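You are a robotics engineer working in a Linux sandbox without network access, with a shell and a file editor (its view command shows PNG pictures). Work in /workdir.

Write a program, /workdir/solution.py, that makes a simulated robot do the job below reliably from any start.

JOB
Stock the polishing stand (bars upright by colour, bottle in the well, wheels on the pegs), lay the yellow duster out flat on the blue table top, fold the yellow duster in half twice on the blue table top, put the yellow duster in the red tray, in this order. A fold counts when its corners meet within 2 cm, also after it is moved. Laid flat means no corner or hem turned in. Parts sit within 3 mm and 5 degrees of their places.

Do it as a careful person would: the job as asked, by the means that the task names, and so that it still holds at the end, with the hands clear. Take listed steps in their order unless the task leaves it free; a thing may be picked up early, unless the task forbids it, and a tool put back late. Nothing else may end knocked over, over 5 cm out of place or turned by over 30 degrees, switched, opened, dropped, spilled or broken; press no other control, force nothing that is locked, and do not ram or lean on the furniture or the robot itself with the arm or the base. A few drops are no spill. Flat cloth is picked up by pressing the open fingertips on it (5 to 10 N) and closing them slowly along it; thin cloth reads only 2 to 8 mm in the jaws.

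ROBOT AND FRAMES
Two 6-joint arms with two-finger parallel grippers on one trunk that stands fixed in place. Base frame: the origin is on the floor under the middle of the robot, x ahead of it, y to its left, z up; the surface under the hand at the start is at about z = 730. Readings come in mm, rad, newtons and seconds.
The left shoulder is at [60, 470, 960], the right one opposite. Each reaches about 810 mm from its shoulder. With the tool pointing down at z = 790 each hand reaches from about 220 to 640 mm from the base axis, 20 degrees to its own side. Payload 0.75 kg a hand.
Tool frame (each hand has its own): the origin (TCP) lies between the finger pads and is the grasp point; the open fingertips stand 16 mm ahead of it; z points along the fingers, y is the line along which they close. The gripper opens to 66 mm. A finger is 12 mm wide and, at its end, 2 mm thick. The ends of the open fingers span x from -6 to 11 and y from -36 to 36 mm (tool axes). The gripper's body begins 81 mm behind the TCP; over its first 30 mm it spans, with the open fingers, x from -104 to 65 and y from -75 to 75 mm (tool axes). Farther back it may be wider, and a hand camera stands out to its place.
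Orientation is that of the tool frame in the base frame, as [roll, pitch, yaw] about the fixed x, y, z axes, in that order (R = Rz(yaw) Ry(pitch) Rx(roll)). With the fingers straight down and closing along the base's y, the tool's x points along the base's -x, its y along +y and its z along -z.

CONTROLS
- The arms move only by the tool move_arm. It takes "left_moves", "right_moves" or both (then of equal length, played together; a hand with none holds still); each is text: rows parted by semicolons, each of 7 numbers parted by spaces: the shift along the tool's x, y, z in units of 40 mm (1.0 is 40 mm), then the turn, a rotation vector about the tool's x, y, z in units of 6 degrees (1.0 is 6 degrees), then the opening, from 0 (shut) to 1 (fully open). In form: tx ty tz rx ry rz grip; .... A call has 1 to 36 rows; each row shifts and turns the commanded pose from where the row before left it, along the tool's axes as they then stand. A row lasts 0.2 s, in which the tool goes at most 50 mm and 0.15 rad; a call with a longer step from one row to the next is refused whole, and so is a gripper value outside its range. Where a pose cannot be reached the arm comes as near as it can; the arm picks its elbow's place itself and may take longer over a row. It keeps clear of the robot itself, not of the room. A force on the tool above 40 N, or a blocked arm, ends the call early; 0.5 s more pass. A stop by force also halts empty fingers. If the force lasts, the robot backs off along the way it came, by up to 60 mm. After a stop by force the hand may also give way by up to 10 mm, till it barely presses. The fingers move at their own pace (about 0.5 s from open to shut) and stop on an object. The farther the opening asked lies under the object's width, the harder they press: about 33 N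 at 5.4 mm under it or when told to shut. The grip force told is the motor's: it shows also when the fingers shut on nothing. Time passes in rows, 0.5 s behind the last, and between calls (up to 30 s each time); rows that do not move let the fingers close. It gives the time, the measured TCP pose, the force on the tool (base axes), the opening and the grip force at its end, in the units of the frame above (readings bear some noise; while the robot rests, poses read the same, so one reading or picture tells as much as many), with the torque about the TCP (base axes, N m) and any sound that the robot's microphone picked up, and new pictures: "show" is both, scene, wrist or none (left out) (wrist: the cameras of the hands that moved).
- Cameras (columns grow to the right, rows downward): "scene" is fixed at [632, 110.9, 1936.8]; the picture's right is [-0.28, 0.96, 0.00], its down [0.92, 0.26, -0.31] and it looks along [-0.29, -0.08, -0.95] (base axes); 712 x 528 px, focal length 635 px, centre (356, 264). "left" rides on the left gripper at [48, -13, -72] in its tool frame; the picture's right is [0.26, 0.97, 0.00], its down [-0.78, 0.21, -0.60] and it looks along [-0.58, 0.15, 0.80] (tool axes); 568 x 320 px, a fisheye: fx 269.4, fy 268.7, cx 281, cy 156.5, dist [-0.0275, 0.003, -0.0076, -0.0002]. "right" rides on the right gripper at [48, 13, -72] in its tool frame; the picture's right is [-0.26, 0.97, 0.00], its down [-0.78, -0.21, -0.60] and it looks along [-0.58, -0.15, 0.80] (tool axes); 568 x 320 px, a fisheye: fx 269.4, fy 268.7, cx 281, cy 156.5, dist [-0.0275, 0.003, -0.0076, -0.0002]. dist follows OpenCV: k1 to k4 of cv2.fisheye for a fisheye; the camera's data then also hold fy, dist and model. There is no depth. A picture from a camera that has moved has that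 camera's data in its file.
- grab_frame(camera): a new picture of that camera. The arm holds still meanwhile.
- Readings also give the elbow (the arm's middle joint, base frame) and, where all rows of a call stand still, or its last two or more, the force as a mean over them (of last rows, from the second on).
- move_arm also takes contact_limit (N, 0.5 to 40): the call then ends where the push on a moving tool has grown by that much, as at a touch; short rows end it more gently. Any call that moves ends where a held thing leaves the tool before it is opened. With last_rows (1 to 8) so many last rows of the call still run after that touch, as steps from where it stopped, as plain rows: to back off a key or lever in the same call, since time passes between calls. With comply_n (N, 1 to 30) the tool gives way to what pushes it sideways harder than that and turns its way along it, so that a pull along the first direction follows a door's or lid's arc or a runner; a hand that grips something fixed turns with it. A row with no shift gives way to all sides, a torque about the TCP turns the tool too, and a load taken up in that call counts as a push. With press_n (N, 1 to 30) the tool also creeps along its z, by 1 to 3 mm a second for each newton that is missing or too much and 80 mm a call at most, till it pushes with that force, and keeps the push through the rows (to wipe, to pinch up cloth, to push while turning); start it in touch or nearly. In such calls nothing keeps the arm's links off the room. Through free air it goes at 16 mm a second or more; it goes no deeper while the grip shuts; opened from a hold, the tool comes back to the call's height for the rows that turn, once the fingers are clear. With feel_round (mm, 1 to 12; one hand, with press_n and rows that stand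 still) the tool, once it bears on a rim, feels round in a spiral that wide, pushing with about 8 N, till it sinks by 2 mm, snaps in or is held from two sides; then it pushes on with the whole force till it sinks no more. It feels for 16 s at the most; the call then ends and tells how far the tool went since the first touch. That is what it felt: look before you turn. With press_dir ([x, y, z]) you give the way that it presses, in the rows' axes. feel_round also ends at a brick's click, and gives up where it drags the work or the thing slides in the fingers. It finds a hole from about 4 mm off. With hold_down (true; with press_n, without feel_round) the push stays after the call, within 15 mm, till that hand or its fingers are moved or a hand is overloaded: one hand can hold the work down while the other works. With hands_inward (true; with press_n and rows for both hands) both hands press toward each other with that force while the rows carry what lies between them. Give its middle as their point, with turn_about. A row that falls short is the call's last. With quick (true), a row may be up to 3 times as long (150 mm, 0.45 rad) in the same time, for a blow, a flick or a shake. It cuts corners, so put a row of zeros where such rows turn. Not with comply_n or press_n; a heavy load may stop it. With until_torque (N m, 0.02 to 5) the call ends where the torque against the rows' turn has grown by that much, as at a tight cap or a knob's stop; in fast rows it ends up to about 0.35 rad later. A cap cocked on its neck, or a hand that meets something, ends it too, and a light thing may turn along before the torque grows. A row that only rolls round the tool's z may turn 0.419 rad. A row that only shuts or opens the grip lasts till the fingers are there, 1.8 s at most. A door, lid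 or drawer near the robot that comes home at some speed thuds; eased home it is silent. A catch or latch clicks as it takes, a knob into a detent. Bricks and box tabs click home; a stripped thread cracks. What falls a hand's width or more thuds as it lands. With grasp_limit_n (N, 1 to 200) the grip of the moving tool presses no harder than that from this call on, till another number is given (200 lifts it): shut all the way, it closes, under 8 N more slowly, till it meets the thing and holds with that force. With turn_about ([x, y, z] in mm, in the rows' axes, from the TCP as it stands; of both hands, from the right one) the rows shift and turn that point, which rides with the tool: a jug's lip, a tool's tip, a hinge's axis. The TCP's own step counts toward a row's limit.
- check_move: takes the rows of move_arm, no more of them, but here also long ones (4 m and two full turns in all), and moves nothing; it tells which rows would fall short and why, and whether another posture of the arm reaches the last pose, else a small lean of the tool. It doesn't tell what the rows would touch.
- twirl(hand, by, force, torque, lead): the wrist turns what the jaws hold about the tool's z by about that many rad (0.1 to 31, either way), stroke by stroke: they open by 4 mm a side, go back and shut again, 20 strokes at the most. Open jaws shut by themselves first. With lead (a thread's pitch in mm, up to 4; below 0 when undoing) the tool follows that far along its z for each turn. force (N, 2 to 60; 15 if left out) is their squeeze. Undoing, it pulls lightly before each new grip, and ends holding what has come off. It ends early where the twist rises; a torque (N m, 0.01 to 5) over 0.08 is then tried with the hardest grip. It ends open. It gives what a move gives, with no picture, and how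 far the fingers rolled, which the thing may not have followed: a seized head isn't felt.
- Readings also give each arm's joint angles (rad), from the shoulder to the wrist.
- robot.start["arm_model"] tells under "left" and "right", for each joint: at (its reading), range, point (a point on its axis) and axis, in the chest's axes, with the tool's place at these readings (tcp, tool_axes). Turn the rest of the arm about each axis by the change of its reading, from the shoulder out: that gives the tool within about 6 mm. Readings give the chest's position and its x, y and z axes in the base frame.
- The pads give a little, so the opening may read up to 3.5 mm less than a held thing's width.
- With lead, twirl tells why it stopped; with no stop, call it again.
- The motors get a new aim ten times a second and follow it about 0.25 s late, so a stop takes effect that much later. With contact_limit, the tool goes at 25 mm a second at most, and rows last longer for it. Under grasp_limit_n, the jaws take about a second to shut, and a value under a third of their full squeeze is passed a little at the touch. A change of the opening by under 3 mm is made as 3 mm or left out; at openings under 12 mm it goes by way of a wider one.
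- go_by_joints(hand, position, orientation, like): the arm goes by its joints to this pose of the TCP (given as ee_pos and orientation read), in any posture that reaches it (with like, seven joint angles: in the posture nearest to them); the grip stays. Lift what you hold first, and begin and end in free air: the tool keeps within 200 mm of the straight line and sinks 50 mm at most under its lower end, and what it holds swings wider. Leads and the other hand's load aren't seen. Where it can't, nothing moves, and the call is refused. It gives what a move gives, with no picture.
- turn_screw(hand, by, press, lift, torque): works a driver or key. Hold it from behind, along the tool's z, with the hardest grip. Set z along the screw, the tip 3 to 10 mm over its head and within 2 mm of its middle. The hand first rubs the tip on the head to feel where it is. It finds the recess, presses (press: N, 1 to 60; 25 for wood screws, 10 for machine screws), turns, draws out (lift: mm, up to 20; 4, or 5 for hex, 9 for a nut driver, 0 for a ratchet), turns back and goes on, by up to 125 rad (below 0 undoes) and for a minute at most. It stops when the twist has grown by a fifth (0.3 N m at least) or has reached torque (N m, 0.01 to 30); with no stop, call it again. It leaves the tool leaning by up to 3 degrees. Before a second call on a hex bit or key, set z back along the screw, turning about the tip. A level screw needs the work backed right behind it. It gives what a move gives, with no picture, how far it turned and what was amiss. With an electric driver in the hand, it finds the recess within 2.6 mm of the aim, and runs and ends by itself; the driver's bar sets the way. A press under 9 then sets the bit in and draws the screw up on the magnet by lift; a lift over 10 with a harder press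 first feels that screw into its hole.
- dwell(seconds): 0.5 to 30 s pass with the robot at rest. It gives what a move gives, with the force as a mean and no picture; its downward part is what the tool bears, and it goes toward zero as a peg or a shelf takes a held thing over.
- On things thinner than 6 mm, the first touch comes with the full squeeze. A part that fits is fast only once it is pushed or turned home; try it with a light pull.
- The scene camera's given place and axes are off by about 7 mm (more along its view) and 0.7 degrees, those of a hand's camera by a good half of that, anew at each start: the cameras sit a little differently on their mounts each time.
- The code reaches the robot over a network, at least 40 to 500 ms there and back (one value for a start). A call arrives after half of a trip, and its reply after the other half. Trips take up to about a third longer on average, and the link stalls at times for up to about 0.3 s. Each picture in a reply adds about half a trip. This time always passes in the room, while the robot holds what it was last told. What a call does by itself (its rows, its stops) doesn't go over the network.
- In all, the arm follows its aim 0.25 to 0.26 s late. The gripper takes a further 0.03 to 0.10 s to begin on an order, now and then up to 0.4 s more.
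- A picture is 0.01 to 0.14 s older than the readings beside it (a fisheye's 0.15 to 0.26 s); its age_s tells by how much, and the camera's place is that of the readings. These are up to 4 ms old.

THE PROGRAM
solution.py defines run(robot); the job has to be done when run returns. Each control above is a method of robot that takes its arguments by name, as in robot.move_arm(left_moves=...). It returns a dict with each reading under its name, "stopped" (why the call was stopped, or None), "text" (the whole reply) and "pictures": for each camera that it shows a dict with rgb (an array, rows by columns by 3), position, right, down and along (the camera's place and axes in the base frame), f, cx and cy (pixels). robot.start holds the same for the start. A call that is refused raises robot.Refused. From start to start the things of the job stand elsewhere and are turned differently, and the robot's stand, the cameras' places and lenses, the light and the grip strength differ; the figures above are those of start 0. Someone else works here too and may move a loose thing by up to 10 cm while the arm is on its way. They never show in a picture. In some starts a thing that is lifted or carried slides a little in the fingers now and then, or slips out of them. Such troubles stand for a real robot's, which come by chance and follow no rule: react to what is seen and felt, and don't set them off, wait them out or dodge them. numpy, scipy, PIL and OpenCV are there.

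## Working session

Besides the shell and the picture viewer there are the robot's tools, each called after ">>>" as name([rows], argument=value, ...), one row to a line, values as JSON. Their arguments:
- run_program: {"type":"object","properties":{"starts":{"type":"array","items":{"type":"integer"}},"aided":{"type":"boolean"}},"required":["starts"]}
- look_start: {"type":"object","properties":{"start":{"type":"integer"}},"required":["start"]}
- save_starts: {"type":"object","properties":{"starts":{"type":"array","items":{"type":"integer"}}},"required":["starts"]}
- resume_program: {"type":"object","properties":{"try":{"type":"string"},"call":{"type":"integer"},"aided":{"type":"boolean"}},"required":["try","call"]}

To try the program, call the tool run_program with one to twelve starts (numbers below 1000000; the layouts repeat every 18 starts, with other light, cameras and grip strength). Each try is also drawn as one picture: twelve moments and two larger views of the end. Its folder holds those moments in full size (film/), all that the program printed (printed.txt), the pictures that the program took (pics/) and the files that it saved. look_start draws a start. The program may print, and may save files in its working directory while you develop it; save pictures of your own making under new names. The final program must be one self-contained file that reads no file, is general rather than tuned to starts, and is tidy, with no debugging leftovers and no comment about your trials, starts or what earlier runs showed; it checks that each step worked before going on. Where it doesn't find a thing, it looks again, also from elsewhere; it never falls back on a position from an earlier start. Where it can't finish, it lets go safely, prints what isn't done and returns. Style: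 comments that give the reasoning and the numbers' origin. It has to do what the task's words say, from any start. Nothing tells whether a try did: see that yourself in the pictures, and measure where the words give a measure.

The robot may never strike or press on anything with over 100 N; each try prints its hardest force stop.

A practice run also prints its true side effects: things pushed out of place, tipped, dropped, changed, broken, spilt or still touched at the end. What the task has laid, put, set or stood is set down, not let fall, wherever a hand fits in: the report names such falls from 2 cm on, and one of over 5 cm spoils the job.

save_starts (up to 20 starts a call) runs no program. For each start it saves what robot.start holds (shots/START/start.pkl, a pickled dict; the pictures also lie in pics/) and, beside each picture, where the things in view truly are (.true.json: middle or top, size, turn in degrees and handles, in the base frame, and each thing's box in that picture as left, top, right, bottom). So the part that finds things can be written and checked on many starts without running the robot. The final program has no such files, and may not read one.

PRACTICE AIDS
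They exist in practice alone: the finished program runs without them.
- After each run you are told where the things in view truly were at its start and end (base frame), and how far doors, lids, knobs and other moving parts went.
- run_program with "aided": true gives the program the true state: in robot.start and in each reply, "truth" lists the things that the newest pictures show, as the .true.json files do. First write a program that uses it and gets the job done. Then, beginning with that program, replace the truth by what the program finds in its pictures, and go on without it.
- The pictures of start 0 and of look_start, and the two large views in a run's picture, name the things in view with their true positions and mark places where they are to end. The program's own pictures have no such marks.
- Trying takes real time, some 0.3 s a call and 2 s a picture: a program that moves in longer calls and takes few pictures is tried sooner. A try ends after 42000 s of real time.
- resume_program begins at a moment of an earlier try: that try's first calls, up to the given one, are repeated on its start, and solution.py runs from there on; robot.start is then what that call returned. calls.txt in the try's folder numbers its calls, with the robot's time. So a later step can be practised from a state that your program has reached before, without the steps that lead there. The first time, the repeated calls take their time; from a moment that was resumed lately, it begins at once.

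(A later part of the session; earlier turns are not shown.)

```bash
cd /workdir && cat src/70_duster.py src/80_fold.py dev/debug.py dev/exp.py dev/main_f1.py dev/main_p2.py
```

```text
# ---------------------------------------------------------------- spreading the duster

GRAB = 27.0                             # corners are pinched this far in from their points
HEM = SIDE - 2 * GRAB / np.sqrt(2)      # between two such pinches
INSET = 24.0                            # and hems this far in
ASIDE = 80.0
X, Y = np.eye(2)


class Spreader(Pincher):

    @property
    def bed(self):
        """The middle of the duster's place: between stand and tray, as near as platform and table allow."""
        near = max(PLATFORM_X + 80, self.table.p[0] - TABLE_HALF[0] + 18)
        stand = self.stand(box_points(*STAND_BOX))[:, 1].max()
        tray = self.tray(TRAY)[:, 1].min()
        # The right arm is the one that runs out of reach when the table stands far to the left.
        return np.array([near + SIDE / 2, np.clip(60.0, stand + SIDE / 2 + 22, (stand + tray) / 2)])

    def duster(self, height=2.0):
        for _ in range(3):
            view = self.look()
            cloth = cloth_in(view, height)
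            if cloth:
                self.find_tray(view)
                return cloth
        raise Failed("the duster was not found")

    def pair(self, middle, across, apart):
        """Places for both hands, `apart` along the direction `across`."""
        return {self.left: middle + apart / 2 * across, self.right: middle - apart / 2 * across}

    def corner_pose(self, arm, corner):
        return self.pinch_pose(arm, corner.inside(GRAB), corner.inward, 50 * DEG)

    def take_corner(self, arm, corner):
        pose = self.corner_pose(arm, corner)
        if pose is None:
            raise Lost
        self.pinch(arm, pose)
        arm.slant = attitude(pose)[0] - angle_of(corner.inward)

    def hoist(self, middle, across, height, headings=None):
        """Lift what both hands hold till it hangs taut. Returns how far apart they then are."""
        spots = self.pair(middle, across, norm(tips(self.left) - tips(self.right)))
        self.carry({arm: [at((2 * tips(arm)[:2] + spot) / 3, 0.6 * height), at(spot, height)]
                    for arm, spot in spots.items()}, headings)
        return self.tauten()

    def take_sides(self, cloth, depth):
        """Pinch both side hems, `depth` from the near one, with a ridge from hand to hand."""
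        middle, ahead, size = cloth.frame()
        middle, width = cloth.chord(middle, left_of(ahead))
        spots = self.pair(middle, left_of(ahead), width - 2 * INSET)
        if depth is None:
            spots = {arm: cloth.chord(spot, ahead)[0] for arm, spot in spots.items()}
        else:
            middle, width = cloth.chord(middle + (depth - size[0] / 2) * ahead, left_of(ahead))
            spots = self.pair(middle, left_of(ahead), width - 2 * INSET)
        note("spots", *spots.values())
        # Upright, the two hands' brackets would all but meet.
        poses = {arm: self.pinch_pose(arm, spot, spots[self.left] - spots[self.right], 0.0 if depth is None else 30 * DEG,
                                      least=10 * DEG) for arm, spot in spots.items()}
        if not all(poses.values()):
            raise Lost
        for arm, pose in poses.items():
            self.pinch(arm, pose)
        return {arm: attitude(pose)[0] - angle_of(ahead) for arm, pose in poses.items()}

    def take_any(self, spots):
        """Get the duster into the left hand, at the first of these spots that it reaches."""
        for arm, spot in itertools.product(self.arms, spots):
            pose = self.pinch_pose(arm, spot)
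            if pose:
                self.pinch(arm, pose)
                if arm is self.left:
                    return
                self.carry({arm: [tips(arm) + 250 * UP, at(self.bed, 250), at(self.bed - (60, 60), 15)]})
                break
        raise Lost

    def trail(self):
        """Let the duster hang from the left hand and drag its lowest point, which is one of its own corners,
        along the table till that trails flat. Returns the outline and that corner."""
        x = min(self.bed[0] - 60, self.stand(box_points(*STAND_BOX))[:, 0].min() - 85)
        self.carry({self.left: [tips(self.left) + 150 * UP, at((x, 100), 400), at((x, -200), 400)]})
        cloth_truth(self, "hung!")
        self.carry({self.left: [at((x + 10, 60), 250), at((x + 30, 290), 160)]})
        cloth = self.duster()
        cloth_truth(self, "trailed")
        ends = [corner for corner in cloth.corners() if corner.point[1] < cloth.outline[:, 1].min() + 25]
        if not ends:
            raise Lost
        end = min(ends, key=lambda corner: corner.doubt)
        note("END", end.point, end.angle / DEG, end.bow, end.doubt)
        return cloth, end

    def take_diagonal(self, by_hem):
        """Get one corner into the right hand, and into the left a hem near the opposite corner."""
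        for _ in range(5):
            cloth, end = self.trail()
            clean = end.doubt < 3.5
            if clean and by_hem and self.corner_pose(self.right, end):
                return self.take_corner(self.right, end)
            self.put_down(self.left)
            self.take_any([cloth.beside(end, ASIDE, 18) if clean else end.inside(GRAB)])
            by_hem = clean
        raise Lost

    def take_neighbour(self):
        """Move the left hand to a corner next to the right one's.

        Between the hands the duster hangs like a tent with flaps of unlike length. When it is dragged
        forward, the longer flap's corner trails on the table by itself.
        """
        across = rot_z(-30 * DEG)[:2, 1]
        ahead, start = -left_of(across), self.bed + (-SIDE / 2, 100)
        apart = self.hoist(start + 15 * ahead, across, 265) - 25
        cloth_truth(self, "tent")
        self.carry({arm: [at(spot, 250), at(spot + 280 * ahead, 105)] for arm, spot in self.pair(start, across, apart).items()})
        self.carry({self.left: [at(tips(self.left)[:2] - 25 * across, 15)]})
        self.let_go(self.left)
        self.park(self.left)
        held = tips(self.right)[:2]

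        def doubt(corner):
            to_hand = held - corner.point
            return (abs(norm(to_hand) - (SIDE - 45)) / 25 + corner.doubt / 2
                    + np.arccos(min(1.0, corner.legs[0] @ unit(to_hand))) / (25 * DEG))

        corners = sorted(self.duster().corners(), key=doubt)
        cloth_truth(self, "triangle")
        self.check_hold(self.right)
        for corner in corners[:2]:
            note("APEX", corner.point, corner.angle / DEG, corner.bow, norm(held - corner.point), doubt(corner))
            if doubt(corner) < 5 and self.corner_pose(self.left, corner):
                return self.take_corner(self.left, corner)
        raise Lost

    def turn_out(self, cloth):
        """Unroll the near corners: lift the duster a little beyond its middle and sweep it forward.
        Its far part goes under, and the near part trails on top and sticks out."""
        depth = 0.6 * SIDE
        headings = self.take_sides(cloth, depth)
        length = depth - 12 + max(0.0, SIDE - cloth.frame()[2][0]) / 2
        apart = norm(tips(self.left) - tips(self.right))
        start, run = np.array([max(PLATFORM_X + 50, self.bed[0] - SIDE / 2 - 35), self.bed[1]]), length + 60
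        self.carry({arm: [at(tips(arm), length + 40), at(spot, length + 45)]
                    for arm, spot in self.pair(start, Y, apart).items()}, headings)
        self.drape(self.pair(start + run * X, Y, apart), X, run, length, headings, 14)

    def near_hem(self, cloth):
        """The left and right corners of a hem that lies stretched out on the robot's side; or None."""
        for a, b in itertools.permutations([corner for corner in cloth.corners() if corner.doubt < 3], 2):
            way = unit(a.point - b.point)
            straight = min(b.legs[1] @ way, -a.legs[0] @ way) > np.cos(18 * DEG)
            if straight and abs(norm(a.point - b.point) - SIDE) < 30 and way[1] > 0.5:
                if self.corner_pose(self.left, a) and self.corner_pose(self.right, b):
                    return a, b
        return None

    def lay_out(self):
        """Let the duster hang from two corners and lay it on its place, from the far edge to the near one.

        A pinched corner keeps its side up and its direction in the jaws, so it has to go in front.
        """
        headings = {self.left: self.left.slant - 45 * DEG, self.right: self.right.slant + 45 * DEG}
        end = self.bed - (SIDE / 2 - 28) * X
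        run = min(320.0, self.table.p[0] + TABLE_HALF[0] - 48 - end[0])
        while run > 280 and not all(reaches(arm, at(spot, SIDE), headings[arm])
                                    for arm, spot in self.pair(end + run * X, Y, HEM).items()):
            run -= 5
        apart = self.hoist(end + (run - 25) * X, Y, SIDE + 10, headings)
        cloth_truth(self, "sheet")
        note("run", run, apart, np.degrees([self.left.slant, self.right.slant]))
        self.drape(self.pair(end, Y, apart - 10), -X, run, SIDE - 30, headings)

    def put_down(self, *arms):
        """Lower what the hands hold onto the duster's place, and let go."""
        high = [arm for arm in arms if holding(arm) and tips(arm)[2] > TABLE_Z + 32]
        try:
            if high:
                spots = {arm: np.clip(tips(arm)[:2], self.bed - (100, 125), self.bed + (100, 125)) for arm in high}
                self.carry({arm: [at(spot, max(60, 0.7 * (tips(arm)[2] - TABLE_Z))), at(spot, 15)] for arm, spot in spots.items()})
        except Lost:
            pass
        self.let_go(*arms)

    def release(self):
        """Put down whatever the hands hold, and take them out of the picture."""
        shut = [arm for arm in self.arms if arm.width < 16]
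        if shut:
            self.put_down(*shut)
        self.park()

    def spread(self, rounds=8):
        """Lay the duster out flat. Returns its outline."""
        done = []
        for _ in range(rounds):
            cloth = self.duster()
            cloth_truth(self, "SPREAD?")
            note("RECT", cloth.frame()[2], cloth.shortfall(cloth.rectangle()), cloth.area ** .5,
                 [(k.point.round().tolist(), round(k.angle / DEG), round(float(k.bow), 1)) for k in cloth.corners()])
            checkpoint(self)
            if cloth.flat():
                return cloth
            hem, wide = self.near_hem(cloth), cloth.area > 0.7 * SIDE ** 2
            try:
                if hem and done[-2:] != ["hem", "hem"]:
                    done.append("hem")
                    for arm, corner in zip(self.arms, hem):
                        self.take_corner(arm, corner)
                    self.lay_out()
                elif wide and done[-4:].count("turn") < 2:
                    done.append("turn")
                    self.turn_out(cloth)
                else:
                    done.append("anew")
                    ends = sorted(cloth.corners(), key=lambda corner: corner.doubt)
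                    by_hem = cloth.area > 0.55 * SIDE ** 2 and bool(ends) and ends[0].doubt < 2
                    self.take_any([cloth.beside(end, ASIDE, 18) if by_hem else end.inside(GRAB) for end in ends] + [cloth.middle])
                    self.take_diagonal(by_hem)
                    self.take_neighbour()
                    self.lay_out()
                note("DID", done[-1])
            except Lost:
                note("LOST", done[-1], [l.split(", in ")[1] for l in traceback.format_exc().split("\n") if ", in " in l][1:])
            self.release()
        raise Failed("the duster is not laid out flat")
# ---------------------------------------------------------------- folding, and the tray

class Folder(Spreader):
    """Folds by pinching the fold's own line: lifted there, the halves hang side by side and are laid down as one."""

    def fold_across(self, cloth):
        """The first fold: both hands take the middles of the side hems, and the far half ends on top."""
        headings = self.take_sides(cloth, None)
        cloth_truth(self, "pinched!")
        apart = norm(tips(self.left) - tips(self.right))
        end, run = self.bed - (SIDE / 2 - 30) * X, 190.0
        self.carry({arm: [tips(arm) + 150 * UP, at(spot, 160)]
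                    for arm, spot in self.pair(end + (run - 5) * X, Y, apart).items()}, headings, 15)
        cloth_truth(self, "hung!")
        self.drape(self.pair(end, Y, apart), -X, run, 135, headings)

    def fold_along(self, cloth):
        """The second fold: the left hand takes the strip's middle, and its right half ends on top."""
        arm = self.left
        middle, ahead, _ = cloth.frame()
        across = left_of(ahead)
        spot = cloth.chord(middle + 20 * ahead, across, 35)[0] - 20 * ahead - 3 * across
        note("spot", spot)
        pose = self.pinch_pose(arm, spot, ahead)
        if pose is None:
            raise Lost
        self.pinch(arm, pose)
        cloth_truth(self, "pinched!")
        headings, end, run = {arm: 0.0}, np.array([spot[0] + 10, self.bed[1] + 110]), 200.0
        self.carry({arm: [at(spot, 150), at(end - run * Y, 160)]}, headings, 15)
        cloth_truth(self, "hung!")
        self.drape({arm: end}, Y, run, 135, headings, 10)

    def into_tray(self, cloth):
        """Take the packet by its folded edge and lay it in the tray.

        A pinch from above would get the top layer only. So one finger pins all the layers and stays,
        while the other comes from the bare table and turns the edge up against it.
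        """
        arm, span, inset = self.left, 60.0, 32.0
        middle, ahead, _ = cloth.frame()
        across = left_of(ahead)
        middle, length = cloth.chord(middle, across, 30)
        pose = self.pinch_pose(arm, middle + (length / 2 - inset + span / 2) * across, ahead, span=span)
        if pose is None:
            raise Lost
        self.pinch(arm, pose, span, -0.45 * span * across)
        cloth_truth(self, "pinched!")
        way = self.tray.R[:2, 1]
        headings, end = {arm: self.tray.yaw}, self.tray.p[:2] + 50 * way
        self.carry({arm: [at(tips(arm)[:2] - 20 * across, 100), at(tips(arm)[:2] - 40 * across, 180),
                          at(end - 150 * way, 180)]}, headings, 15)
        cloth_truth(self, "hung!")
        self.carry({arm: [at(end - step * way, height) for step, height in ((130, 157), (97, 107), (37, 67), (18, 30), (0, 14))]},
                   headings, 15)
import pickle, time, traceback
np.set_printoptions(suppress=True, precision=1, linewidth=220)
_OUT = open('out.txt', 'w')
_STATE = {'n': 0, 't': 0, 'log': [], 'w0': time.time()}
def note(*words):
    print('[%d %.0fs %.0fw]' % (_STATE['n'], _STATE['t'], time.time() - _STATE['w0']), *[('%.2f' % w if isinstance(w, float) else w) for w in words], file=_OUT, flush=True)
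class Spy:
    def __init__(s, robot): s.r = robot; s.start = robot.start; s.Refused = robot.Refused; s.truth = robot.start.get('truth')
    def __getattr__(s, name):
        def call(**k):
            r = getattr(s.r, name)(**k); _STATE['n'] += 1; _STATE['t'] = r.get('time', _STATE['t'])
            if r.get('truth'): s.truth = r['truth']
            s.last = r
            if r.get('stopped'): note('STOP', r['stopped'][:70])
            ex = [l for l in r['text'].split('\n') if not l.startswith(('time', 'left_', 'right_', 'chest', 'left joints', 'right joints', 'taken', 'stopped'))]
            if ex: note('TEXT', ' / '.join(ex)[:200])
            return r
        return call
_look = World.look
def _spy_look(self, arm=None):
    v = _look(self, arm)
    d = dict(rgb=v.rgb.astype(np.uint8), lens=v.lens.__dict__, p=v.pose.p, R=v.pose.R, clear=np.packbits(v.clear), ref=v.reference, name=arm.name if arm else 'scene',
             truth=getattr(self.robot, 'truth', None), hands={a.name: (a.pose.p, a.pose.R, a.width) for a in self.arms}, given={k: self.given[k] + self.errors[k] for k in ('stand', 'table') if k in self.given})
    pickle.dump(d, open('v%03d.pkl' % _STATE['n'], 'wb'))
    v.number = _STATE['n']
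    return v
World.look = _spy_look
def save_world(w, f='world.pkl'):
    pickle.dump(dict(errors=w.errors, given={k: (v.p, v.R) if isinstance(v, Pose) else v for k, v in w.given.items()}, refs=w.references), open(f, 'wb'))
class _P(pickle.Pickler):
    def persistent_id(s, o):
        if isinstance(o, Pose): return ('Pose', o.p, o.R)
        if isinstance(o, Part): return ('Part', o.colour, o.pose.p, o.pose.R)
        if isinstance(o, Arm): return ('Arm', o.name)
        if isinstance(o, (View, Matches, Spy)): return ('none',)
        return None
def checkpoint(w, tag=''):
    note('CHECKPOINT', tag)
    d = {k: v for k, v in w.__dict__.items() if k not in ('robot', 'sightings', 'left', 'right', 'arms')}
    _P(open('ck%03d.pkl' % _STATE['n'], 'wb')).dump(dict(w=d, arms={a.name: a.__dict__ for a in w.arms}, n=_STATE['n'], truth=w.robot.truth))
def restore(cls, robot, path):
    w = cls.__new__(cls); w.robot = Spy(robot); w.left = Arm.__new__(Arm); w.right = Arm.__new__(Arm); w.arms = (w.left, w.right); w.sightings = []
    class U(pickle.Unpickler):
        def persistent_load(s, i): return Pose(i[1], i[2]) if i[0] == 'Pose' else getattr(w, i[1]) if i[0] == 'Arm' else Part(i[1], Pose(i[2], i[3])) if i[0] == 'Part' else None
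    d = U(open(path, 'rb')).load(); w.__dict__.update(d['w'])
    for k, v in d['arms'].items(): getattr(w, k).__dict__.update(v)
    _STATE['n'] = d['n']
    if not w.robot.truth: w.robot.truth = d['truth']
    return w
def resumed(robot):
    """The checkpoint, of those named in dev/resume.txt, that fits the state in which this run begins."""
    if robot.start['time'] < 0.5: return None
    class U(pickle.Unpickler):
        def persistent_load(s, i): return i
    def miss(path):
        d = U(open(path, 'rb')).load()
        return sum(norm(d['arms'][n]['read_pose'][1] - robot.start[n + '_ee_pos']) for n in ('left', 'right'))
    paths = ['/workdir/runs/' + l.strip() for l in open('/workdir/dev/resume.txt') if l.strip()]
    best = min(paths, key=miss); note('resumed', best, miss(best))
    return best
def true(w, name): return [t for t in (w.robot.truth or []) if t['name'] == name]
def cloth_truth(w, tag=''):
    if tag in ('tent', 'sheet', 'laid') or tag.endswith('!'): w.look()
    t = true(w, 'yellow duster')
    if not t: note(tag, 'no cloth truth'); return None
    c = np.array(t[0]['own_corners']); c[:, 2] -= 730
    note(tag, 'CLOTH', c.astype(int).tolist(), 'sides', np.round(norm(c - np.roll(c, -1, 0))).astype(int).tolist(), 'top', t[0]['top_z'] - 730, 'open', t[0].get('lies_open'))
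    return c
def lay(w, arms, y, apart, x0, x1, L, headings=None, speed=18, z1=8):
    """hands hang at x0, sweep, end at x1"""
    d = np.sign(x1 - x0); run = abs(x1 - x0); sweep = run - L + 25
    st = [(8, L + 12), (sweep, L - 35), (sweep + 0.62 * (run - sweep), 0.5 * L), (run - 18, 25), (run, z1)]
    w.carry({arm: [at((x0 + d * s, y + side * apart / 2), h) for s, h in st] for arm, side in arms}, speed=speed, headings=headings)
def iron(w, outs, span=36):
    for arm, out in outs.items():
        w.press(arm, 3, tips(arm)[2] - TABLE_Z - 3)
        here = arm.pose; widths = np.array([13., 20, 27, 34, 40])
        w.play({arm: [here.moved(np.r_[out * k / 2, 0]) for k in widths]}, {arm: widths}, pressing=True, press_n=3, press_dir=list(arm.aim_R.T @ -UP))
        w.go(arm, hovering(arm.pose, FLIGHT), speed=15)
def report(w, tag):
    cloth = w.duster(); c = cloth_truth(w, tag); r = cloth.rectangle()
    note('RECT', np.round(r).tolist(), sides_of(r), cloth.shortfall(r), cloth.area ** .5); checkpoint(w)
    return cloth, c
def near_pair(c):
    k = min(range(4), key=lambda k: c[k, 0] + c[k - 1, 0]); a, b = c[k, :2], c[k - 1, :2]
    a, b = (a, b) if a[1] > b[1] else (b, a); u = unit(a - b); n = np.array([u[1], -u[0]])
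    return (a, unit(n - u)), (b, unit(n + u))
def gaps(c):
    return {(i, j): round(norm((c[i] - c[j])[:2])) for i in range(4) for j in range(i) if norm(c[i] - c[j]) < 90}
def quad(cloth):
    """near-right, near-left, far-left, far-right"""
    r = cloth.rectangle(); pts = [k.point for k in cloth.corners()]
    out = []
    for p in r:
        q = min(pts, key=lambda q: norm(q - p)) if pts else p
        out.append(q if norm(q - p) < 15 else p)
    m = r.mean(0)
    return np.array(sorted(out, key=lambda p: np.arctan2(*(p - m)[::-1]) % (2 * np.pi)))[[2, 1, 0, 3]]
def peek(w, arm, spot, yaw, lean=0., lowest=90):
    pose = w.viewpoint(arm, at(spot, 0), yaw * DEG, lean * DEG, lowest)
    if pose: w.fly(arm, pose, opening=66); return w.look(arm)
def run(robot):
    path = resumed(robot)
    w = restore(Folder, robot, path) if path else Folder(Spy(robot))
    try:
        if not path:
            w.calibrate(); w.stock(); note('STOCKED'); checkpoint(w)
        note('bed', w.bed)
        cloth = w.spread(7); note('FLAT')
        for step in (w.fold_across, w.fold_along, w.into_tray):
            step(cloth); w.release()
            cloth, c = report(w, step.__name__); note('GAPS', gaps(c), cloth.frame())
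    except Exception:
        note(traceback.format_exc())
def run(robot):
    w = restore(Folder, robot, resumed(robot))
    for v in (1, 2, 1, 2, 4, 1, 2, 4):
        try:
            cloth = w.duster(); c = cloth_truth(w, 'state'); note('flat', cloth.flat(), cloth.frame()[2], cloth.area ** .5, [round(float(k.doubt), 1) for k in cloth.corners()]); checkpoint(w)
            note('TRIAL', v)
            for arm, (p, inward), side in zip(w.arms, near_pair(c), (1, -1)):
                deep = rot_z(side * 45 * DEG)[:2, :2] @ inward; along = rot_z(-side * 45 * DEG)[:2, :2] @ inward
                spot, ridge, span = {1: (p + 28 * along + 16 * deep, deep, 44), 2: (p + 36 * inward, inward, 50), 4: (p + 24 * along + 16 * deep, deep, 36)}[v]
                pose = w.pinch_pose(arm, spot, ridge, span=span)
                w.pinch(arm, pose, span); arm.slant = attitude(pose)[0] - angle_of(inward)
            w.lay_out()
        except Lost:
            note('LOST')
        w.release()
    cloth = w.duster(); c = cloth_truth(w, 'state')
```

```bash
cd /workdir && cat src/30_world.py src/45_room.py
```

```text
# ---------------------------------------------------------------- the fixed things and calibration

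# The stand in its own frame (middle of the plate, on the table), measured in close pictures of it.
PLATE_HALF, PLATE_TOP, RACK_TOP, PEG_TOP = (62.0, 130.0), 8.0, 26.5, 38.0
STAND_BOX = (-62.0, 62.0, -130.0, 130.0, 0.0, RACK_TOP)
RACK = (11.3, 62.3, -70.5, 130.4)
POCKETS = [(36.7, 28.0 + 60.1 * k) for k in (-1, 0, 1)]
TAG_X, TAG_HALF = (13.7, 21.4), 17.0
WELL, WELL_RADIUS = (35.0, -100.0), 23.0
PEGS = [(-25.0, 85.2 * k) for k in (1, 0, -1)]
BAR_COLOURS = ("blue", "green", "brown")


def stand_edges():
    (x, y), z = PLATE_HALF, PLATE_TOP
    edges = [edge_line((-x, -y, z), (-x, y, z), (1, 0, 0), RED),
             edge_line((-x, -y, z), (10, -y, z), (0, 1, 0), RED),
             edge_line((-x, y, z), (5, y, z), (0, -1, 0), RED),
             edge_box(*RACK, RACK_TOP, RED, 1),
             edge_ring((*WELL, RACK_TOP - 0.6), WELL_RADIUS, RED, 1),
             edge_ring((WELL[0] - 0.2, WELL[1], RACK_TOP - 0.6), 16.8, RED, -1)]
    for px, py in POCKETS:
        edges.append(edge_box(*TAG_X, py - TAG_HALF, py + TAG_HALF, RACK_TOP, (0.5, 0.2, 0.3), -1, 2.5))
        # The far wall's chamfer is bright, so that edge shows 1.6 mm short of the opening's.
        edges.append(edge_box(px - 12.6, px + 10.7, py - 19.0, py + 19.0, RACK_TOP, GREEN, -1))
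    return np.vstack(edges)


def table_edges():
    """The near edge and both ends of the blue top; the far edge lies in the wall's shade."""
    x, y = TABLE_HALF - 0.7             # the rim is a little rounded
    return np.vstack([edge_line((-x, -y, 0), (-x, y, 0), (1, 0, 0), BLUISH, 10),
                      edge_line((-x, -y, 0), (x, -y, 0), (0, 1, 0), BLUE, 10),
                      edge_line((-x, y, 0), (x, y, 0), (0, -1, 0), BLUE, 10)])


def fingertip_edges(width):
    """The outline of both fingertips as the hand camera sees it, in the tool frame."""
    edges = []
    for side in (-1, 1):
        near, far = np.array([8.2, side * width / 2, TIP]), np.array([-1.4, side * width / 2, TIP])
        edges += [edge_line(near, far, (0, -side, 0), LIGHT, 0.8),
                  edge_line(near + (0, side * 0.5, 0), near + (1.4, side * 9.0, -14), (0, 0, 1), LIGHT, 1.2),
                  edge_line(far, far + (-2.1, 0, -14), (0, -side, 0), LIGHT, 1.2)]
    return np.vstack(edges)


STAND_EDGES, TABLE_EDGES = stand_edges(), table_edges()


def finger_bodies(width):
    """Corner points of two convex bodies that hold the fingers, in the tool frame."""
    return [np.array([(x, side * (width / 2 + y), z) for z, xs, ys in
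                      ((TIP, (-2, 9), (0, 2)), (-35, (-11, 16), (0, 36)), (-62, (-16, 24), (0, 46)))
                      for x in xs for y in ys]) for side in (-1, 1)]


def box_points(x0, x1, y0, y1, z0, z1):
    return np.array(list(itertools.product((x0, x1), (y0, y1), (z0, z1))), float)


def arm_bodies(arm):
    """Corner points of convex bodies that hold an arm, in the base frame."""
    elbow, wrist = arm.joints_at(arm.q)
    cube, pose = box_points(-55, 55, -55, 55, -55, 55), arm.pose
    return [np.vstack([cube + arm.shoulder, cube + elbow]), np.vstack([cube + elbow, cube + wrist]),
            pose(box_points(-115, 70, -80, 80, -200, -60)), *(pose(body) for body in finger_bodies(arm.width))]


class World(Mover):
    """The robot with what its cameras have learnt about its own errors and the fixed things.

    The joints' readings are off by a constant angle each, and every camera sits a little off its
    given place. All of these are fitted together to the edges of the stand and of the table.
    """

    # How far each unknown may be expected to be off: a little over what the robot's description gives.
    SPREAD = {"scene": [6.0, 6.0, 12.0] + [0.7 * DEG] * 3, "stand": [50.0, 50.0, 0.2], "table": [50.0, 50.0, 0.2]}
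    for hand in ("left", "right"):
        SPREAD[hand] = [0.7 * DEG] * 3 + [3 * DEG] * 3
        SPREAD[hand + " mount"] = [4.0, 4.0, 6.0] + [0.3 * DEG] * 3

    def __init__(self, robot):
        super().__init__(robot)
        self.errors = {name: np.zeros(len(spread)) for name, spread in self.SPREAD.items()}
        pictures = robot.start["pictures"]
        self.given = {"scene": given_pose(pictures["scene"])}
        for arm in self.arms:
            self.given[arm.name] = arm.read_pose.inv() * given_pose(pictures[arm.name])
        self.sightings, self.references = [], {}
        self.tag_votes = np.zeros((len(POCKETS), len(BAR_COLOURS)))

    def mount(self, arm, errors=None):
        """The hand camera in the tool frame."""
        error = (errors or self.errors)[arm.name + " mount"]
        return self.given[arm.name].moved(error[:3], error[3:])

    def camera_pose(self, arm, read_q, errors):
        if arm is None:
            return self.given["scene"].moved(errors["scene"][:3], errors["scene"][3:])
        return arm.forward(read_q + errors[arm.name]) * self.mount(arm, errors)

    def thing_pose(self, name, errors=None):
        return on_table(*(self.given[name] + (errors or self.errors)[name]))

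    @property
    def stand(self):
        return self.thing_pose("stand")

    @property
    def table(self):
        return self.thing_pose("table")

    def look(self, arm=None):
        """A new picture from an arm's camera, or from the scene camera."""
        name = arm.name if arm else "scene"
        picture = self.robot.grab_frame(camera=name)["pictures"][name]
        read_q = arm.read_q if arm else None
        view = View(picture, self.camera_pose(arm, read_q, self.errors))
        view.arm, view.read_q = arm, read_q
        if arm:
            rows, columns = np.indices(view.clear.shape)
            view.clear = np.hypot(columns - view.lens.centre[0], rows - view.lens.centre[1]) < 265   # the lens's rim
            for body in finger_bodies(arm.width):
                view.cover(arm.pose(body), 3)
        else:
            for body in arm_bodies(self.left) + arm_bodies(self.right):
                view.cover(body, 0)
            view.cover(box_points(-240, PLATFORM_X, -590, 590, PLATFORM_Z - 60, PLATFORM_Z), 0)
        if name not in self.references:
            self.references[name] = view.table_chroma(self.over_table(view.spots(), -10))
        view.reference = self.references[name]
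        return view

    def over_table(self, points, margin=0.0):
        """Which points lie over the blue top, widened by `margin`; till that is found, right ahead."""
        if "table" not in self.given:
            return (np.abs(points[..., :2] - (450, 100)) < (200, 400)).all(-1)
        return (np.abs(self.table.inv()(points)[..., :2]) < TABLE_HALF + margin).all(-1)

    def seen_from(self, view, thing, errors=None):
        """The camera's pose in a thing's frame."""
        errors = errors or self.errors
        if thing == "fingers":
            return self.mount(view.arm, errors)
        return self.thing_pose(thing, errors).inv() * self.camera_pose(view.arm, view.read_q, errors)

    def adjust(self, scale=0.6):
        """Fit all errors to all sightings."""
        names = list(self.SPREAD)
        spread = np.concatenate([self.SPREAD[name] for name in names])
        cuts = np.cumsum([len(self.SPREAD[name]) for name in names])[:-1]

        def residuals(x):
            errors = dict(zip(names, np.split(x, cuts)))
            # Neighbouring samples share their errors, so each counts for less than its own 0.3 px.
            return np.concatenate([x / spread] + [
                softened(matches.misses(self.seen_from(matches.view, thing, errors)), scale) * 0.7
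                for thing, matches in self.sightings])

        x = least_squares(residuals, np.concatenate([self.errors[name] for name in names]),
                          x_scale=spread, max_nfev=12).x
        self.errors = dict(zip(names, np.split(x, cuts)))
        for arm in self.arms:
            arm.offset = self.errors[arm.name]

    def sight_stand(self, view, search):
        """Match the stand's edges, from a camera whose direction may be `search` off. True if found."""
        guess = self.seen_from(view, "stand")
        steps = np.arange(-search, search + 1e-6, 0.8 * DEG) if search else [0.0]
        rolls = (-3 * DEG, 0.0, 3 * DEG) if search else [0.0]
        trials = [guess * Pose(R=rot(turn)) for turn in itertools.product(steps, steps, rolls)]
        trials.sort(key=lambda pose: -edge_score(view, pose, STAND_EDGES[::2]))
        fits = []
        for trial in trials[:4]:
            x, hits, sought = fit_edges(view, STAND_EDGES, lambda x: trial.moved(x[:3], x[3:]),
                                        [10.0] * 3 + [0.05] * 3, (6, 4, 3, 2))
            fits.append((hits, sought, trial.moved(x[:3], x[3:])))
        hits, sought, pose = max(fits, key=lambda fit: fit[0])
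        note("stand seen", view.arm.name, hits, sought)
        if hits < max(50, 0.5 * sought):
            return False
        self.sightings.append(("stand", Matches(view, pose, STAND_EDGES, 2)))
        for k, (_, y) in enumerate(POCKETS):
            pixels = view.project([(np.mean(TAG_X), y + dy, RACK_TOP) for dy in range(-12, 13, 4)], pose)
            columns, rows = np.rint(pixels[view.shows(pixels)]).astype(int).T
            self.tag_votes[k] += [view.painted(colour)[rows, columns].sum() for colour in BAR_COLOURS]
        return True

    def sight_fingers(self, views):
        """Match the fingertips' outline, which ties the camera's mount to the jaws.

        In the mean of several pictures the dark fingers stay sharp and all else blurs to grey.
        """
        arm = views[0].arm
        mean = View(dict(views[0].picture, rgb=np.mean([view.rgb for view in views], 0)), views[0].pose)
        mean.arm = arm
        edges, guess = fingertip_edges(arm.width), self.given[arm.name]
        trials = [guess.moved(shift) for shift in itertools.product(range(-10, 11), range(-8, 9), range(-12, 13, 4))]
        trial = max(trials, key=lambda pose: edge_score(mean, pose, edges[::2]))
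        x, hits, sought = fit_edges(mean, edges, trial.moved, [3.0] * 3, (6, 4, 3, 2))
        note("fingers seen", arm.name, hits, sought, trial.moved(x).p - guess.p)
        if hits > 0.5 * sought:
            self.sightings += 2 * [("fingers", Matches(mean, trial.moved(x), edges, 2))]

    def sight_table(self, view, reach):
        matches = Matches(view, self.seen_from(view, "table"), TABLE_EDGES, reach)
        self.sightings.append(("table", matches))

    def park(self, *arms):
        """Beside the shoulders the hands hide nothing of the table from above."""
        paths = {}
        for arm in arms or self.arms:
            outward = np.sign(arm.shoulder[1])
            goal = Pose(arm.shoulder + (215, outward * 170, 10), hand_turn(outward * 20 * DEG))
            if norm(arm.pose.p - goal.p) > 40:
                paths[arm] = arm.swing(goal)
        if paths:
            self.play(paths)

    def find_table_and_stand(self, view):
        """First places of both in the scene camera's picture. True if they are found."""
        def best_of(edges, trials, blur):
            return max(trials, key=lambda t: edge_score(view, on_table(*t).inv() * view.pose, edges, blur))

        blue = blobs((norm(view.chroma - view.reference) < 0.09) & view.clear, 5000)
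        if not blue:
            return False
        spots = view.lift(mask_pixels(grown(blue[0], -2)), 0)[:, :2]
        middle = np.percentile(spots, (1, 99), axis=0).mean(0)
        trials = itertools.product(middle[0] + np.arange(-60, 61, 10), middle[1] + np.arange(-100, 101, 10),
                                   np.arange(-8, 9, 2) * DEG)
        self.given["table"] = np.array(best_of(TABLE_EDGES[::2], trials, 3.0))

        grey = blobs(grown(grown(view.painted("grey") & self.over_table(view.spots(), -15), -2), 2), 1500)
        if not grey:
            return False
        middle = np.median(view.lift(mask_pixels(grey[0]), 12), 0)
        trials = itertools.product(middle[0] + np.arange(-18, 19, 6), middle[1] + np.arange(-18, 19, 6),
                                   np.arange(-180, 180, 4) * DEG)
        self.given["stand"] = np.array(best_of(STAND_EDGES[::3], trials, 2.0))
        for reach in (6, 4, 2, 2):
            self.sightings = [("stand", Matches(view, self.seen_from(view, "stand"), STAND_EDGES, reach))]
            self.sight_table(view, 2 * reach)
            self.adjust(reach / 4)
        matches = self.sightings[0][1]
        note("scene stand", matches.hits(self.seen_from(view, "stand")), matches.sought, self.stand.p, self.table.p)
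        return matches.hits(self.seen_from(view, "stand")) > 0.45 * matches.sought

    def viewpoint(self, arm, target, yaw, lean, lowest=150.0):
        """The nearest pose in reach whose camera has `target` in the free part of its picture."""
        R = hand_turn(yaw, lean)
        sight = R @ unit(np.array([-0.4, -0.08 * np.sign(self.given[arm.name].p[1]), 0.92]))
        for distance in range(150, 560, 20):
            pose = Pose(target - distance * sight - R @ self.given[arm.name].p, R)
            if (pose.p[2] > TABLE_Z + lowest and arm.room(pose) > 0.03 and pose.p[0] > PLATFORM_X + 60
                    and pose.p[0] < self.table.p[0] + TABLE_HALF[0] - 150):
                return pose
        return None

    def calibrate(self):
        self.park()
        if not any(self.find_table_and_stand(self.look()) for _ in range(3)):
            raise Failed("the stand and the table were not found")
        # Views of the stand that differ in heading and lean separate the joints' errors;
        # views along the table's edges carry the fit into the rest of the left arm's work space.
        plans = {self.right: [(0, 0), (50, 10), (-45, 0), (80, 25), (10, -20), (25, 30)],
                 self.left: [(-55, 20), (-85, 30), (-30, 35), (-110, 20), (-65, 40)]}
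        for arm, turns in plans.items():
            views, seen = [], 0
            for yaw, lean in turns:
                pose = self.viewpoint(arm, self.stand.p, yaw * DEG, lean * DEG)
                if pose is None or seen == 4:
                    continue
                self.play({arm: arm.swing(pose)})
                views.append(self.look(arm))
                if self.sight_stand(views[-1], 2.4 * DEG if seen else 8.8 * DEG):
                    seen += 1
                    self.adjust()
            if not seen:
                raise Failed("the %s hand's camera did not find the stand" % arm.name)
            for spot, yaw in (((-170, -50), -130), ((-150, 330), 70)) if arm is self.left else (((-170, -250), 120),):
                pose = self.viewpoint(arm, self.table((*spot, 0)), yaw * DEG, 0.0)
                if pose is not None:
                    self.play({arm: arm.swing(pose)})
                    views.append(self.look(arm))
            self.park(arm)
            self.sight_fingers(views)
            earlier = list(self.sightings)
            for reach in (8, 4, 2):
                self.sightings = list(earlier)
                for view in views:
                    self.sight_table(view, reach)
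                self.adjust(max(0.6, reach / 4))


def note(*words):
    pass


cloth_truth = checkpoint = note
# ---------------------------------------------------------------- keeping the hand clear

TIP_X = 3.4                             # the middle of the fingertips along the tool's x
FLIGHT = 105.0                          # over the table; the tallest thing, the bottle in its well, is 86


def spaced(*ranges):
    return np.array(list(itertools.product(*(np.linspace(a, b, int((b - a) / 14) + 2) if b > a else [a]
                                             for a, b in ranges))))


# The gripper's body as described, and a box round the camera.
HAND_BODY = np.vstack([spaced((-104, 65), (-75, 75), (-81, -81)), spaced((30, 72), (-34, 34), (-61, -61)),
                       spaced((72, 72), (-34, 34), (-110, -75)), spaced((65, 65), (-75, 75), (-125, -95)),
                       spaced((-104, -104), (-40, 40), (-125, -95)), spaced((45, 45), (-40, 40), (-200, -140))])


def hand_points(width):
    """Points on the hand in the tool frame. The fingers widen and thicken from their tips on."""
    fingers = [(x, side * (width / 2 + out), TIP - up) for up in range(0, 76, 6) for side in (-1, 1)
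               for x in (-1.4 - 0.19 * up, 8.2 + 0.15 * up) for out in (0.0, 2 + 0.6 * up)]
    return np.vstack([fingers, HAND_BODY])


class Columns:
    """Obstacles as upright columns: (pose, half sizes, rounding, top over the table) each."""

    def __init__(self, columns):
        self.middles = np.array([pose.p[:2] for pose, *_ in columns])
        self.turns = np.exp(-1j * np.array([pose.yaw for pose, *_ in columns]))
        self.halves, self.radii, self.tops = (np.array([column[k] for column in columns], float) for k in (1, 2, 3))

    def clearance(self, points):
        local = ((points[:, None, :2] - self.middles) @ (1, 1j)) * self.turns
        dx, dy = np.abs(local.real) - self.halves[:, 0], np.abs(local.imag) - self.halves[:, 1]
        aside = np.hypot(dx.clip(0), dy.clip(0)) + np.maximum(dx, dy).clip(None, 0) - self.radii
        over = points[:, 2:] - TABLE_Z - self.tops
        return (np.hypot(aside.clip(0), over.clip(0)) + np.maximum(aside, over).clip(None, 0)).min()


class Pilot(Finder):
    """Moves the hands between the things."""

    def obstacles(self, but=None):
        stand = self.stand
        columns = [(on_table(PLATFORM_X - 500, 0), (500, 590), 0, PLATFORM_Z - TABLE_Z),
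                   (self.table * Pose((TABLE_HALF[0] + 470, 0, 0)), (500, 2000), 0, 2000),    # the wall's rails
                   (stand * Pose((np.mean(RACK[:2]), np.mean(RACK[2:]), 0)),
                    (np.ptp(RACK[:2]) / 2, np.ptp(RACK[2:]) / 2), 0, RACK_TOP),
                   (stand * Pose((*WELL, 0)), (0, 0), WELL_RADIUS, RACK_TOP)]
        columns += [(stand * Pose((*peg, 0)), (0, 0), 5, PEG_TOP) for peg in PEGS]
        columns += [(self.tray * Pose(R=rot_z(k * np.pi / 2)) * Pose((TRAY_HALF - 3, 0, 0)), (3, TRAY_HALF), 0, TRAY_RIM)
                    for k in range(4)]
        for part in self.loose + self.seated:
            if part is but:
                continue
            top = part.points[:, 2].max() - TABLE_Z
            if part.upright and part.kind != "bar":
                columns.append((part.pose, (0, 0), SHAPES[part.kind][:, 0].max(), top))
            else:
                (x, y), size, angle = cv2.minAreaRect(part.points[:, :2].astype(np.float32))
                columns.append((on_table(x, y, angle * DEG), np.divide(size, 2), 0, top))
        return Columns(columns)

    def fly(self, arm, goal, load=np.zeros((0, 3)), opening=None, but=None):
        """Swing to a goal, by the lowest arc that keeps the hand and its load (tool frame) clear."""
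        columns, here = self.obstacles(but), arm.pose
        points = np.vstack([hand_points(max(arm.width, opening or 0)), load])
        enough = min(15.0, columns.clearance(here(points)) - 3, columns.clearance(goal(points)) - 3)
        ways = []
        for height in (0, FLIGHT + 10, FLIGHT + 50, FLIGHT + 100):
            a, b = (pose.raised(max(0.0, TABLE_Z + height - pose(points)[:, 2].min())) for pose in (here, goal))
            path = (line(here, a) if a.p[2] > here.p[2] else []) + arm.swing(b, a)
            path += line(b, goal) if b.p[2] > goal.p[2] else []
            ways.append((min(columns.clearance(pose(points)) for pose in path), path))
            if ways[-1][0] > enough:
                break
        return self.play({arm: max(ways, key=lambda way: way[0])[1]}, None if opening is None else {arm: opening})
```

```bash
cd /workdir && ls runs | tail -12 && cat dev/lg.py dev/sv.py dev/raw.py b.sh && python3 dev/lg.py 027_start4 'sheet|laid|state|TRIAL|run' 200 | head -60; nproc; which gcc cc g++ clang; python3 -c "import mujoco" ; python3 -c "import numba"
```

```text
019_start2
019_start4
019_start6
019_start9
020_start4
021_start4
022_start4
023_start4
024_start4
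025_start4
026_start4
027_start4
"""python3 dev/lg.py run [pattern] : compact cloth log"""
import sys,glob,re
for d in sorted(glob.glob('/workdir/runs/%s*'%sys.argv[1])):
    L=open(d+'/out.txt').read().split('\n'); k=[i for i,l in enumerate(L) if 'STOCKED' in l]
    print('==',d.split('/')[-1])
    for l in L[(k[0] if k else 0):]:
        if len(sys.argv)>2 and not re.search(sys.argv[2],l): continue
        l=re.sub(r'^\[(\d+) \S+ \S+\]',r'\1',l); l=re.sub(r'(\d)\.0(?=[,\]])',r'\1',l).replace(', ',',').replace('CLOTH ','')
        l=re.sub(r'(\d\d\.)\d+',lambda m:m.group(1)[:-1],l); l=re.sub(r' +',' ',l)
        print(l[:int(sys.argv[3]) if len(sys.argv)>3 else 150])
"""python3 dev/sv.py cols res run:num,num|all|tag=a,b ... : top-view crops (scene), true corners marked; tags come from out.txt"""
import sys,re,os; sys.path.insert(0,'/workdir/dev')
from off import *
def topview(v,res=1.2,h=2,marks=True):
    tx,ty=v.d['given']['table'][:2]
    xs=np.arange(190,620,res); ys=np.arange(ty-210,ty+250,res)+float(os.environ.get("DY",0))
    P=np.stack([*np.meshgrid(xs,ys,indexing='ij'),np.full((len(xs),len(ys)),730.+h)],-1)
    px=v.project(P).astype(np.float32)
    im=cv2.remap(v.rgb.astype(np.uint8),px[...,0],px[...,1],cv2.INTER_CUBIC)
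    if marks:
        for t in v.truth or []:
            if t['name']=='yellow duster':
                for k,c in enumerate(t['own_corners']):
                    q=v.lift(v.project(np.array(c)),h); u=(int((q[1]-ys[0])/res),int((q[0]-xs[0])/res))
                    cv2.circle(im,u,2,(255,0,255),-1); cv2.putText(im,'%d:%d'%(k,c[2]-730),(u[0]+4,u[1]-3),0,.35,(255,0,255),1)
    return im
if __name__=='__main__':
    ims=[];labels=[]
    for a in sys.argv[3:]:
        run,nums=a.split(':')
        for d in sorted(glob.glob('/workdir/runs/%s'%run) or glob.glob('/workdir/runs/%s*'%run)):
            if nums.startswith('tag='):
                ns=[int(l[1:].split()[0]) for l in open(d+'/out.txt') if re.search(r'\] (%s)\S* CLOTH'%nums[4:].replace(',','|'),l)]
                have=[int(f[-7:-4]) for f in glob.glob(d+'/v*.pkl')]
                fs=[d+'/v%03d.pkl'%max(h for h in have if h<=n) for n in ns]
            else: fs=sorted(glob.glob(d+'/v*.pkl')) if nums=='all' else [d+'/v%03d.pkl'%int(n) for n in nums.split(',')]
            for f in fs:
                v=load(f); labels.append(d.split('start')[-1]+' '+f[-7:-4]); res=float(sys.argv[2])
                ims.append(topview(v,res) if v.name=='scene' else cv2.resize(img(v),None,fx=460/res/568,fy=460/res/568,interpolation=cv2.INTER_AREA))
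    show(ims,int(sys.argv[1]),1,labels)
"""python3 dev/raw.py cols scale run:nums : raw pictures (scene cropped round the cloth)"""
import sys; sys.path.insert(0,'/workdir/dev')
from off import *
ims=[];labels=[]
for a in sys.argv[3:]:
    run,nums=a.split(':'); d=glob.glob('/workdir/runs/%s*'%run)[0]
    fs=sorted(glob.glob(d+'/v*.pkl')) if nums=='all' else [d+'/v%03d.pkl'%int(n) for n in nums.split(',')]
    for f in fs:
        v=load(f); labels.append(run+' '+f[-7:-4]); im=img(v)
        for t in v.truth or []:
            if t['name']=='yellow duster':
                for k,c in enumerate(t['own_corners']):
                    u=v.project(np.array(c)); dots(im,u,r=2); cv2.putText(im,str(k),(int(u[0])+4,int(u[1])-3),0,.4,(255,0,255),1)
        if v.name=='scene':
            tx,ty=v.d['given']['table'][:2]; u=v.project(np.array([380,ty,800.])).astype(int)
            x0=int(np.clip(u[0]-190,0,712-380)); y0=int(np.clip(u[1]-107,0,528-214)); im=cv2.resize(im[y0:y0+214,x0:x0+380],(568,320),interpolation=cv2.INTER_CUBIC)
        ims.append(im)
show(ims,int(sys.argv[1]),float(sys.argv[2]),labels)
#!/bin/sh
cat dev/exp.py dev/$1.py > /tmp/main.py && python3 build.py /tmp/main.py
== 027_start4
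0 resumed /workdir/runs/019_start4/ck218.pkl 0.53
219 state [[508,-26,14],[288,-11,5],[301,277,14],[478,198,2]] sides [221,288,194,226] top 24 open 0.80
219 TRIAL 1
232 sheet [[638,-38,72],[580,7,273],[570,257,263],[609,241,44]] sides [214,250,223,282] top 308 open 0.17
232 run 320 227 [ 45. -45.]
234 laid [[550,-28,7],[273,-6,20],[275,246,22],[554,261,1]] sides [278,252,280,289] top 46 open 0.90
239 state [[554,-29,7],[268,-23,2],[267,258,10],[552,261,1]] sides [286,281,285,290] top 13 open 0.96
239 TRIAL 2
252 sheet [[628,-17,69],[582,15,271],[573,276,302],[584,263,69]] sides [210,263,234,283] top 316 open 0.14
252 run 320 229 [ 0. -0.]
254 laid [[540,-42,5],[270,-11,1],[285,258,33],[518,227,1]] sides [272,271,237,270] top 38 open 0.85
258 state [[540,-42,5],[253,-5,1],[273,262,15],[517,225,1]] sides [289,268,247,268] top 22 open 0.91
258 TRIAL 1
271 sheet [[606,-19,65],[585,26,271],[567,240,300],[591,256,67]] sides [212,217,235,275] top 321 open 0.14
271 run 320 212 [ 45. -45.]
273 laid [[531,-49,1],[276,10,26],[283,227,22],[534,210,1]] sides [263,217,252,259] top 39 open 0.86
277 state [[531,-49,1],[248,-2,1],[279,249,6],[532,211,1]] sides [287,253,256,260] top 26 open 0.93
277 TRIAL 2
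290 sheet [[599,0,67],[574,22,293],[572,269,281],[597,248,80]] sides [228,247,204,248] top 314 open 0.15
290 run 320 199 [0. 0.]
292 laid [[539,-32,2],[285,9,30],[285,257,18],[519,220,1]] sides [259,248,238,253] top 33 open 0.81
296 state [[538,-33,1],[259,3,11],[270,267,10],[518,223,1]] sides [281,264,252,257] top 20 open 0.90
296 TRIAL 4
309 sheet [[609,24,26],[569,16,274],[567,240,294],[593,277,84]] sides [251,225,215,260] top 324 open 0.14
309 run 320 216 [ 45. -45.]
311 laid [[549,-37,2],[276,1,34],[279,228,17],[532,228,1]] sides [277,228,254,266] top 39 open 0.89
315 state [[549,-37,2],[262,-9,1],[274,249,6],[528,227,1]] sides [288,258,255,265] top 25 open 0.93
315 TRIAL 1
328 sheet [[638,-14,68],[581,30,269],[582,235,280],[588,248,63]] sides [214,205,217,267] top 311 open 0.12
328 run 320 200 [ 45. -45.]
330 laid [[536,-49,3],[275,11,23],[293,231,1],[541,213,1]] sides [269,222,249,262] top 35 open 0.88
334 state [[536,-49,3],[253,-4,1],[291,238,1],[541,213,1]] sides [287,245,251,262] top 29 open 0.93
334 TRIAL 2
348 state [[535,-49,3],[251,8,1],[282,271,10],[532,215,1]] sides [290,265,256,264] top 17 open 0.92
348 TRIAL 4
362 sheet [[606,-14,61],[587,22,271],[573,256,279],[588,258,69]] sides [214,235,211,273] top 313 open 0.12
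362 run 320 228 [ 45. -45.]
364 laid [[539,-49,4],[277,4,23],[283,243,4],[539,210,1]] sides [268,240,258,259] top 38 open 0.91
368 state [[539,-49,4],[258,-13,1],[282,263,6],[537,211,1]] sides [283,277,260,260] top 16 open 0.95
2which: no gcc in (/usr/local/sbin:/usr/local/bin:/usr/sbin:/usr/bin:/sbin:/bin)
which: no cc in (/usr/local/sbin:/usr/local/bin:/usr/sbin:/usr/bin:/sbin:/bin)
which: no g++ in (/usr/local/sbin:/usr/local/bin:/usr/sbin:/usr/bin:/sbin:/bin)
which: no clang in (/usr/local/sbin:/usr/local/bin:/usr/sbin:/usr/bin:/sbin:/bin)
Traceback (most recent call last):
  File "<string>", line 1, in <module>
    import numba
ModuleNotFoundError: No module named 'numba'
```

```bash
cd /workdir && python3 dev/raw.py 3 1 027_start4:232,234,239,252,254,258,271,273,277
```

```text
(no output)
```

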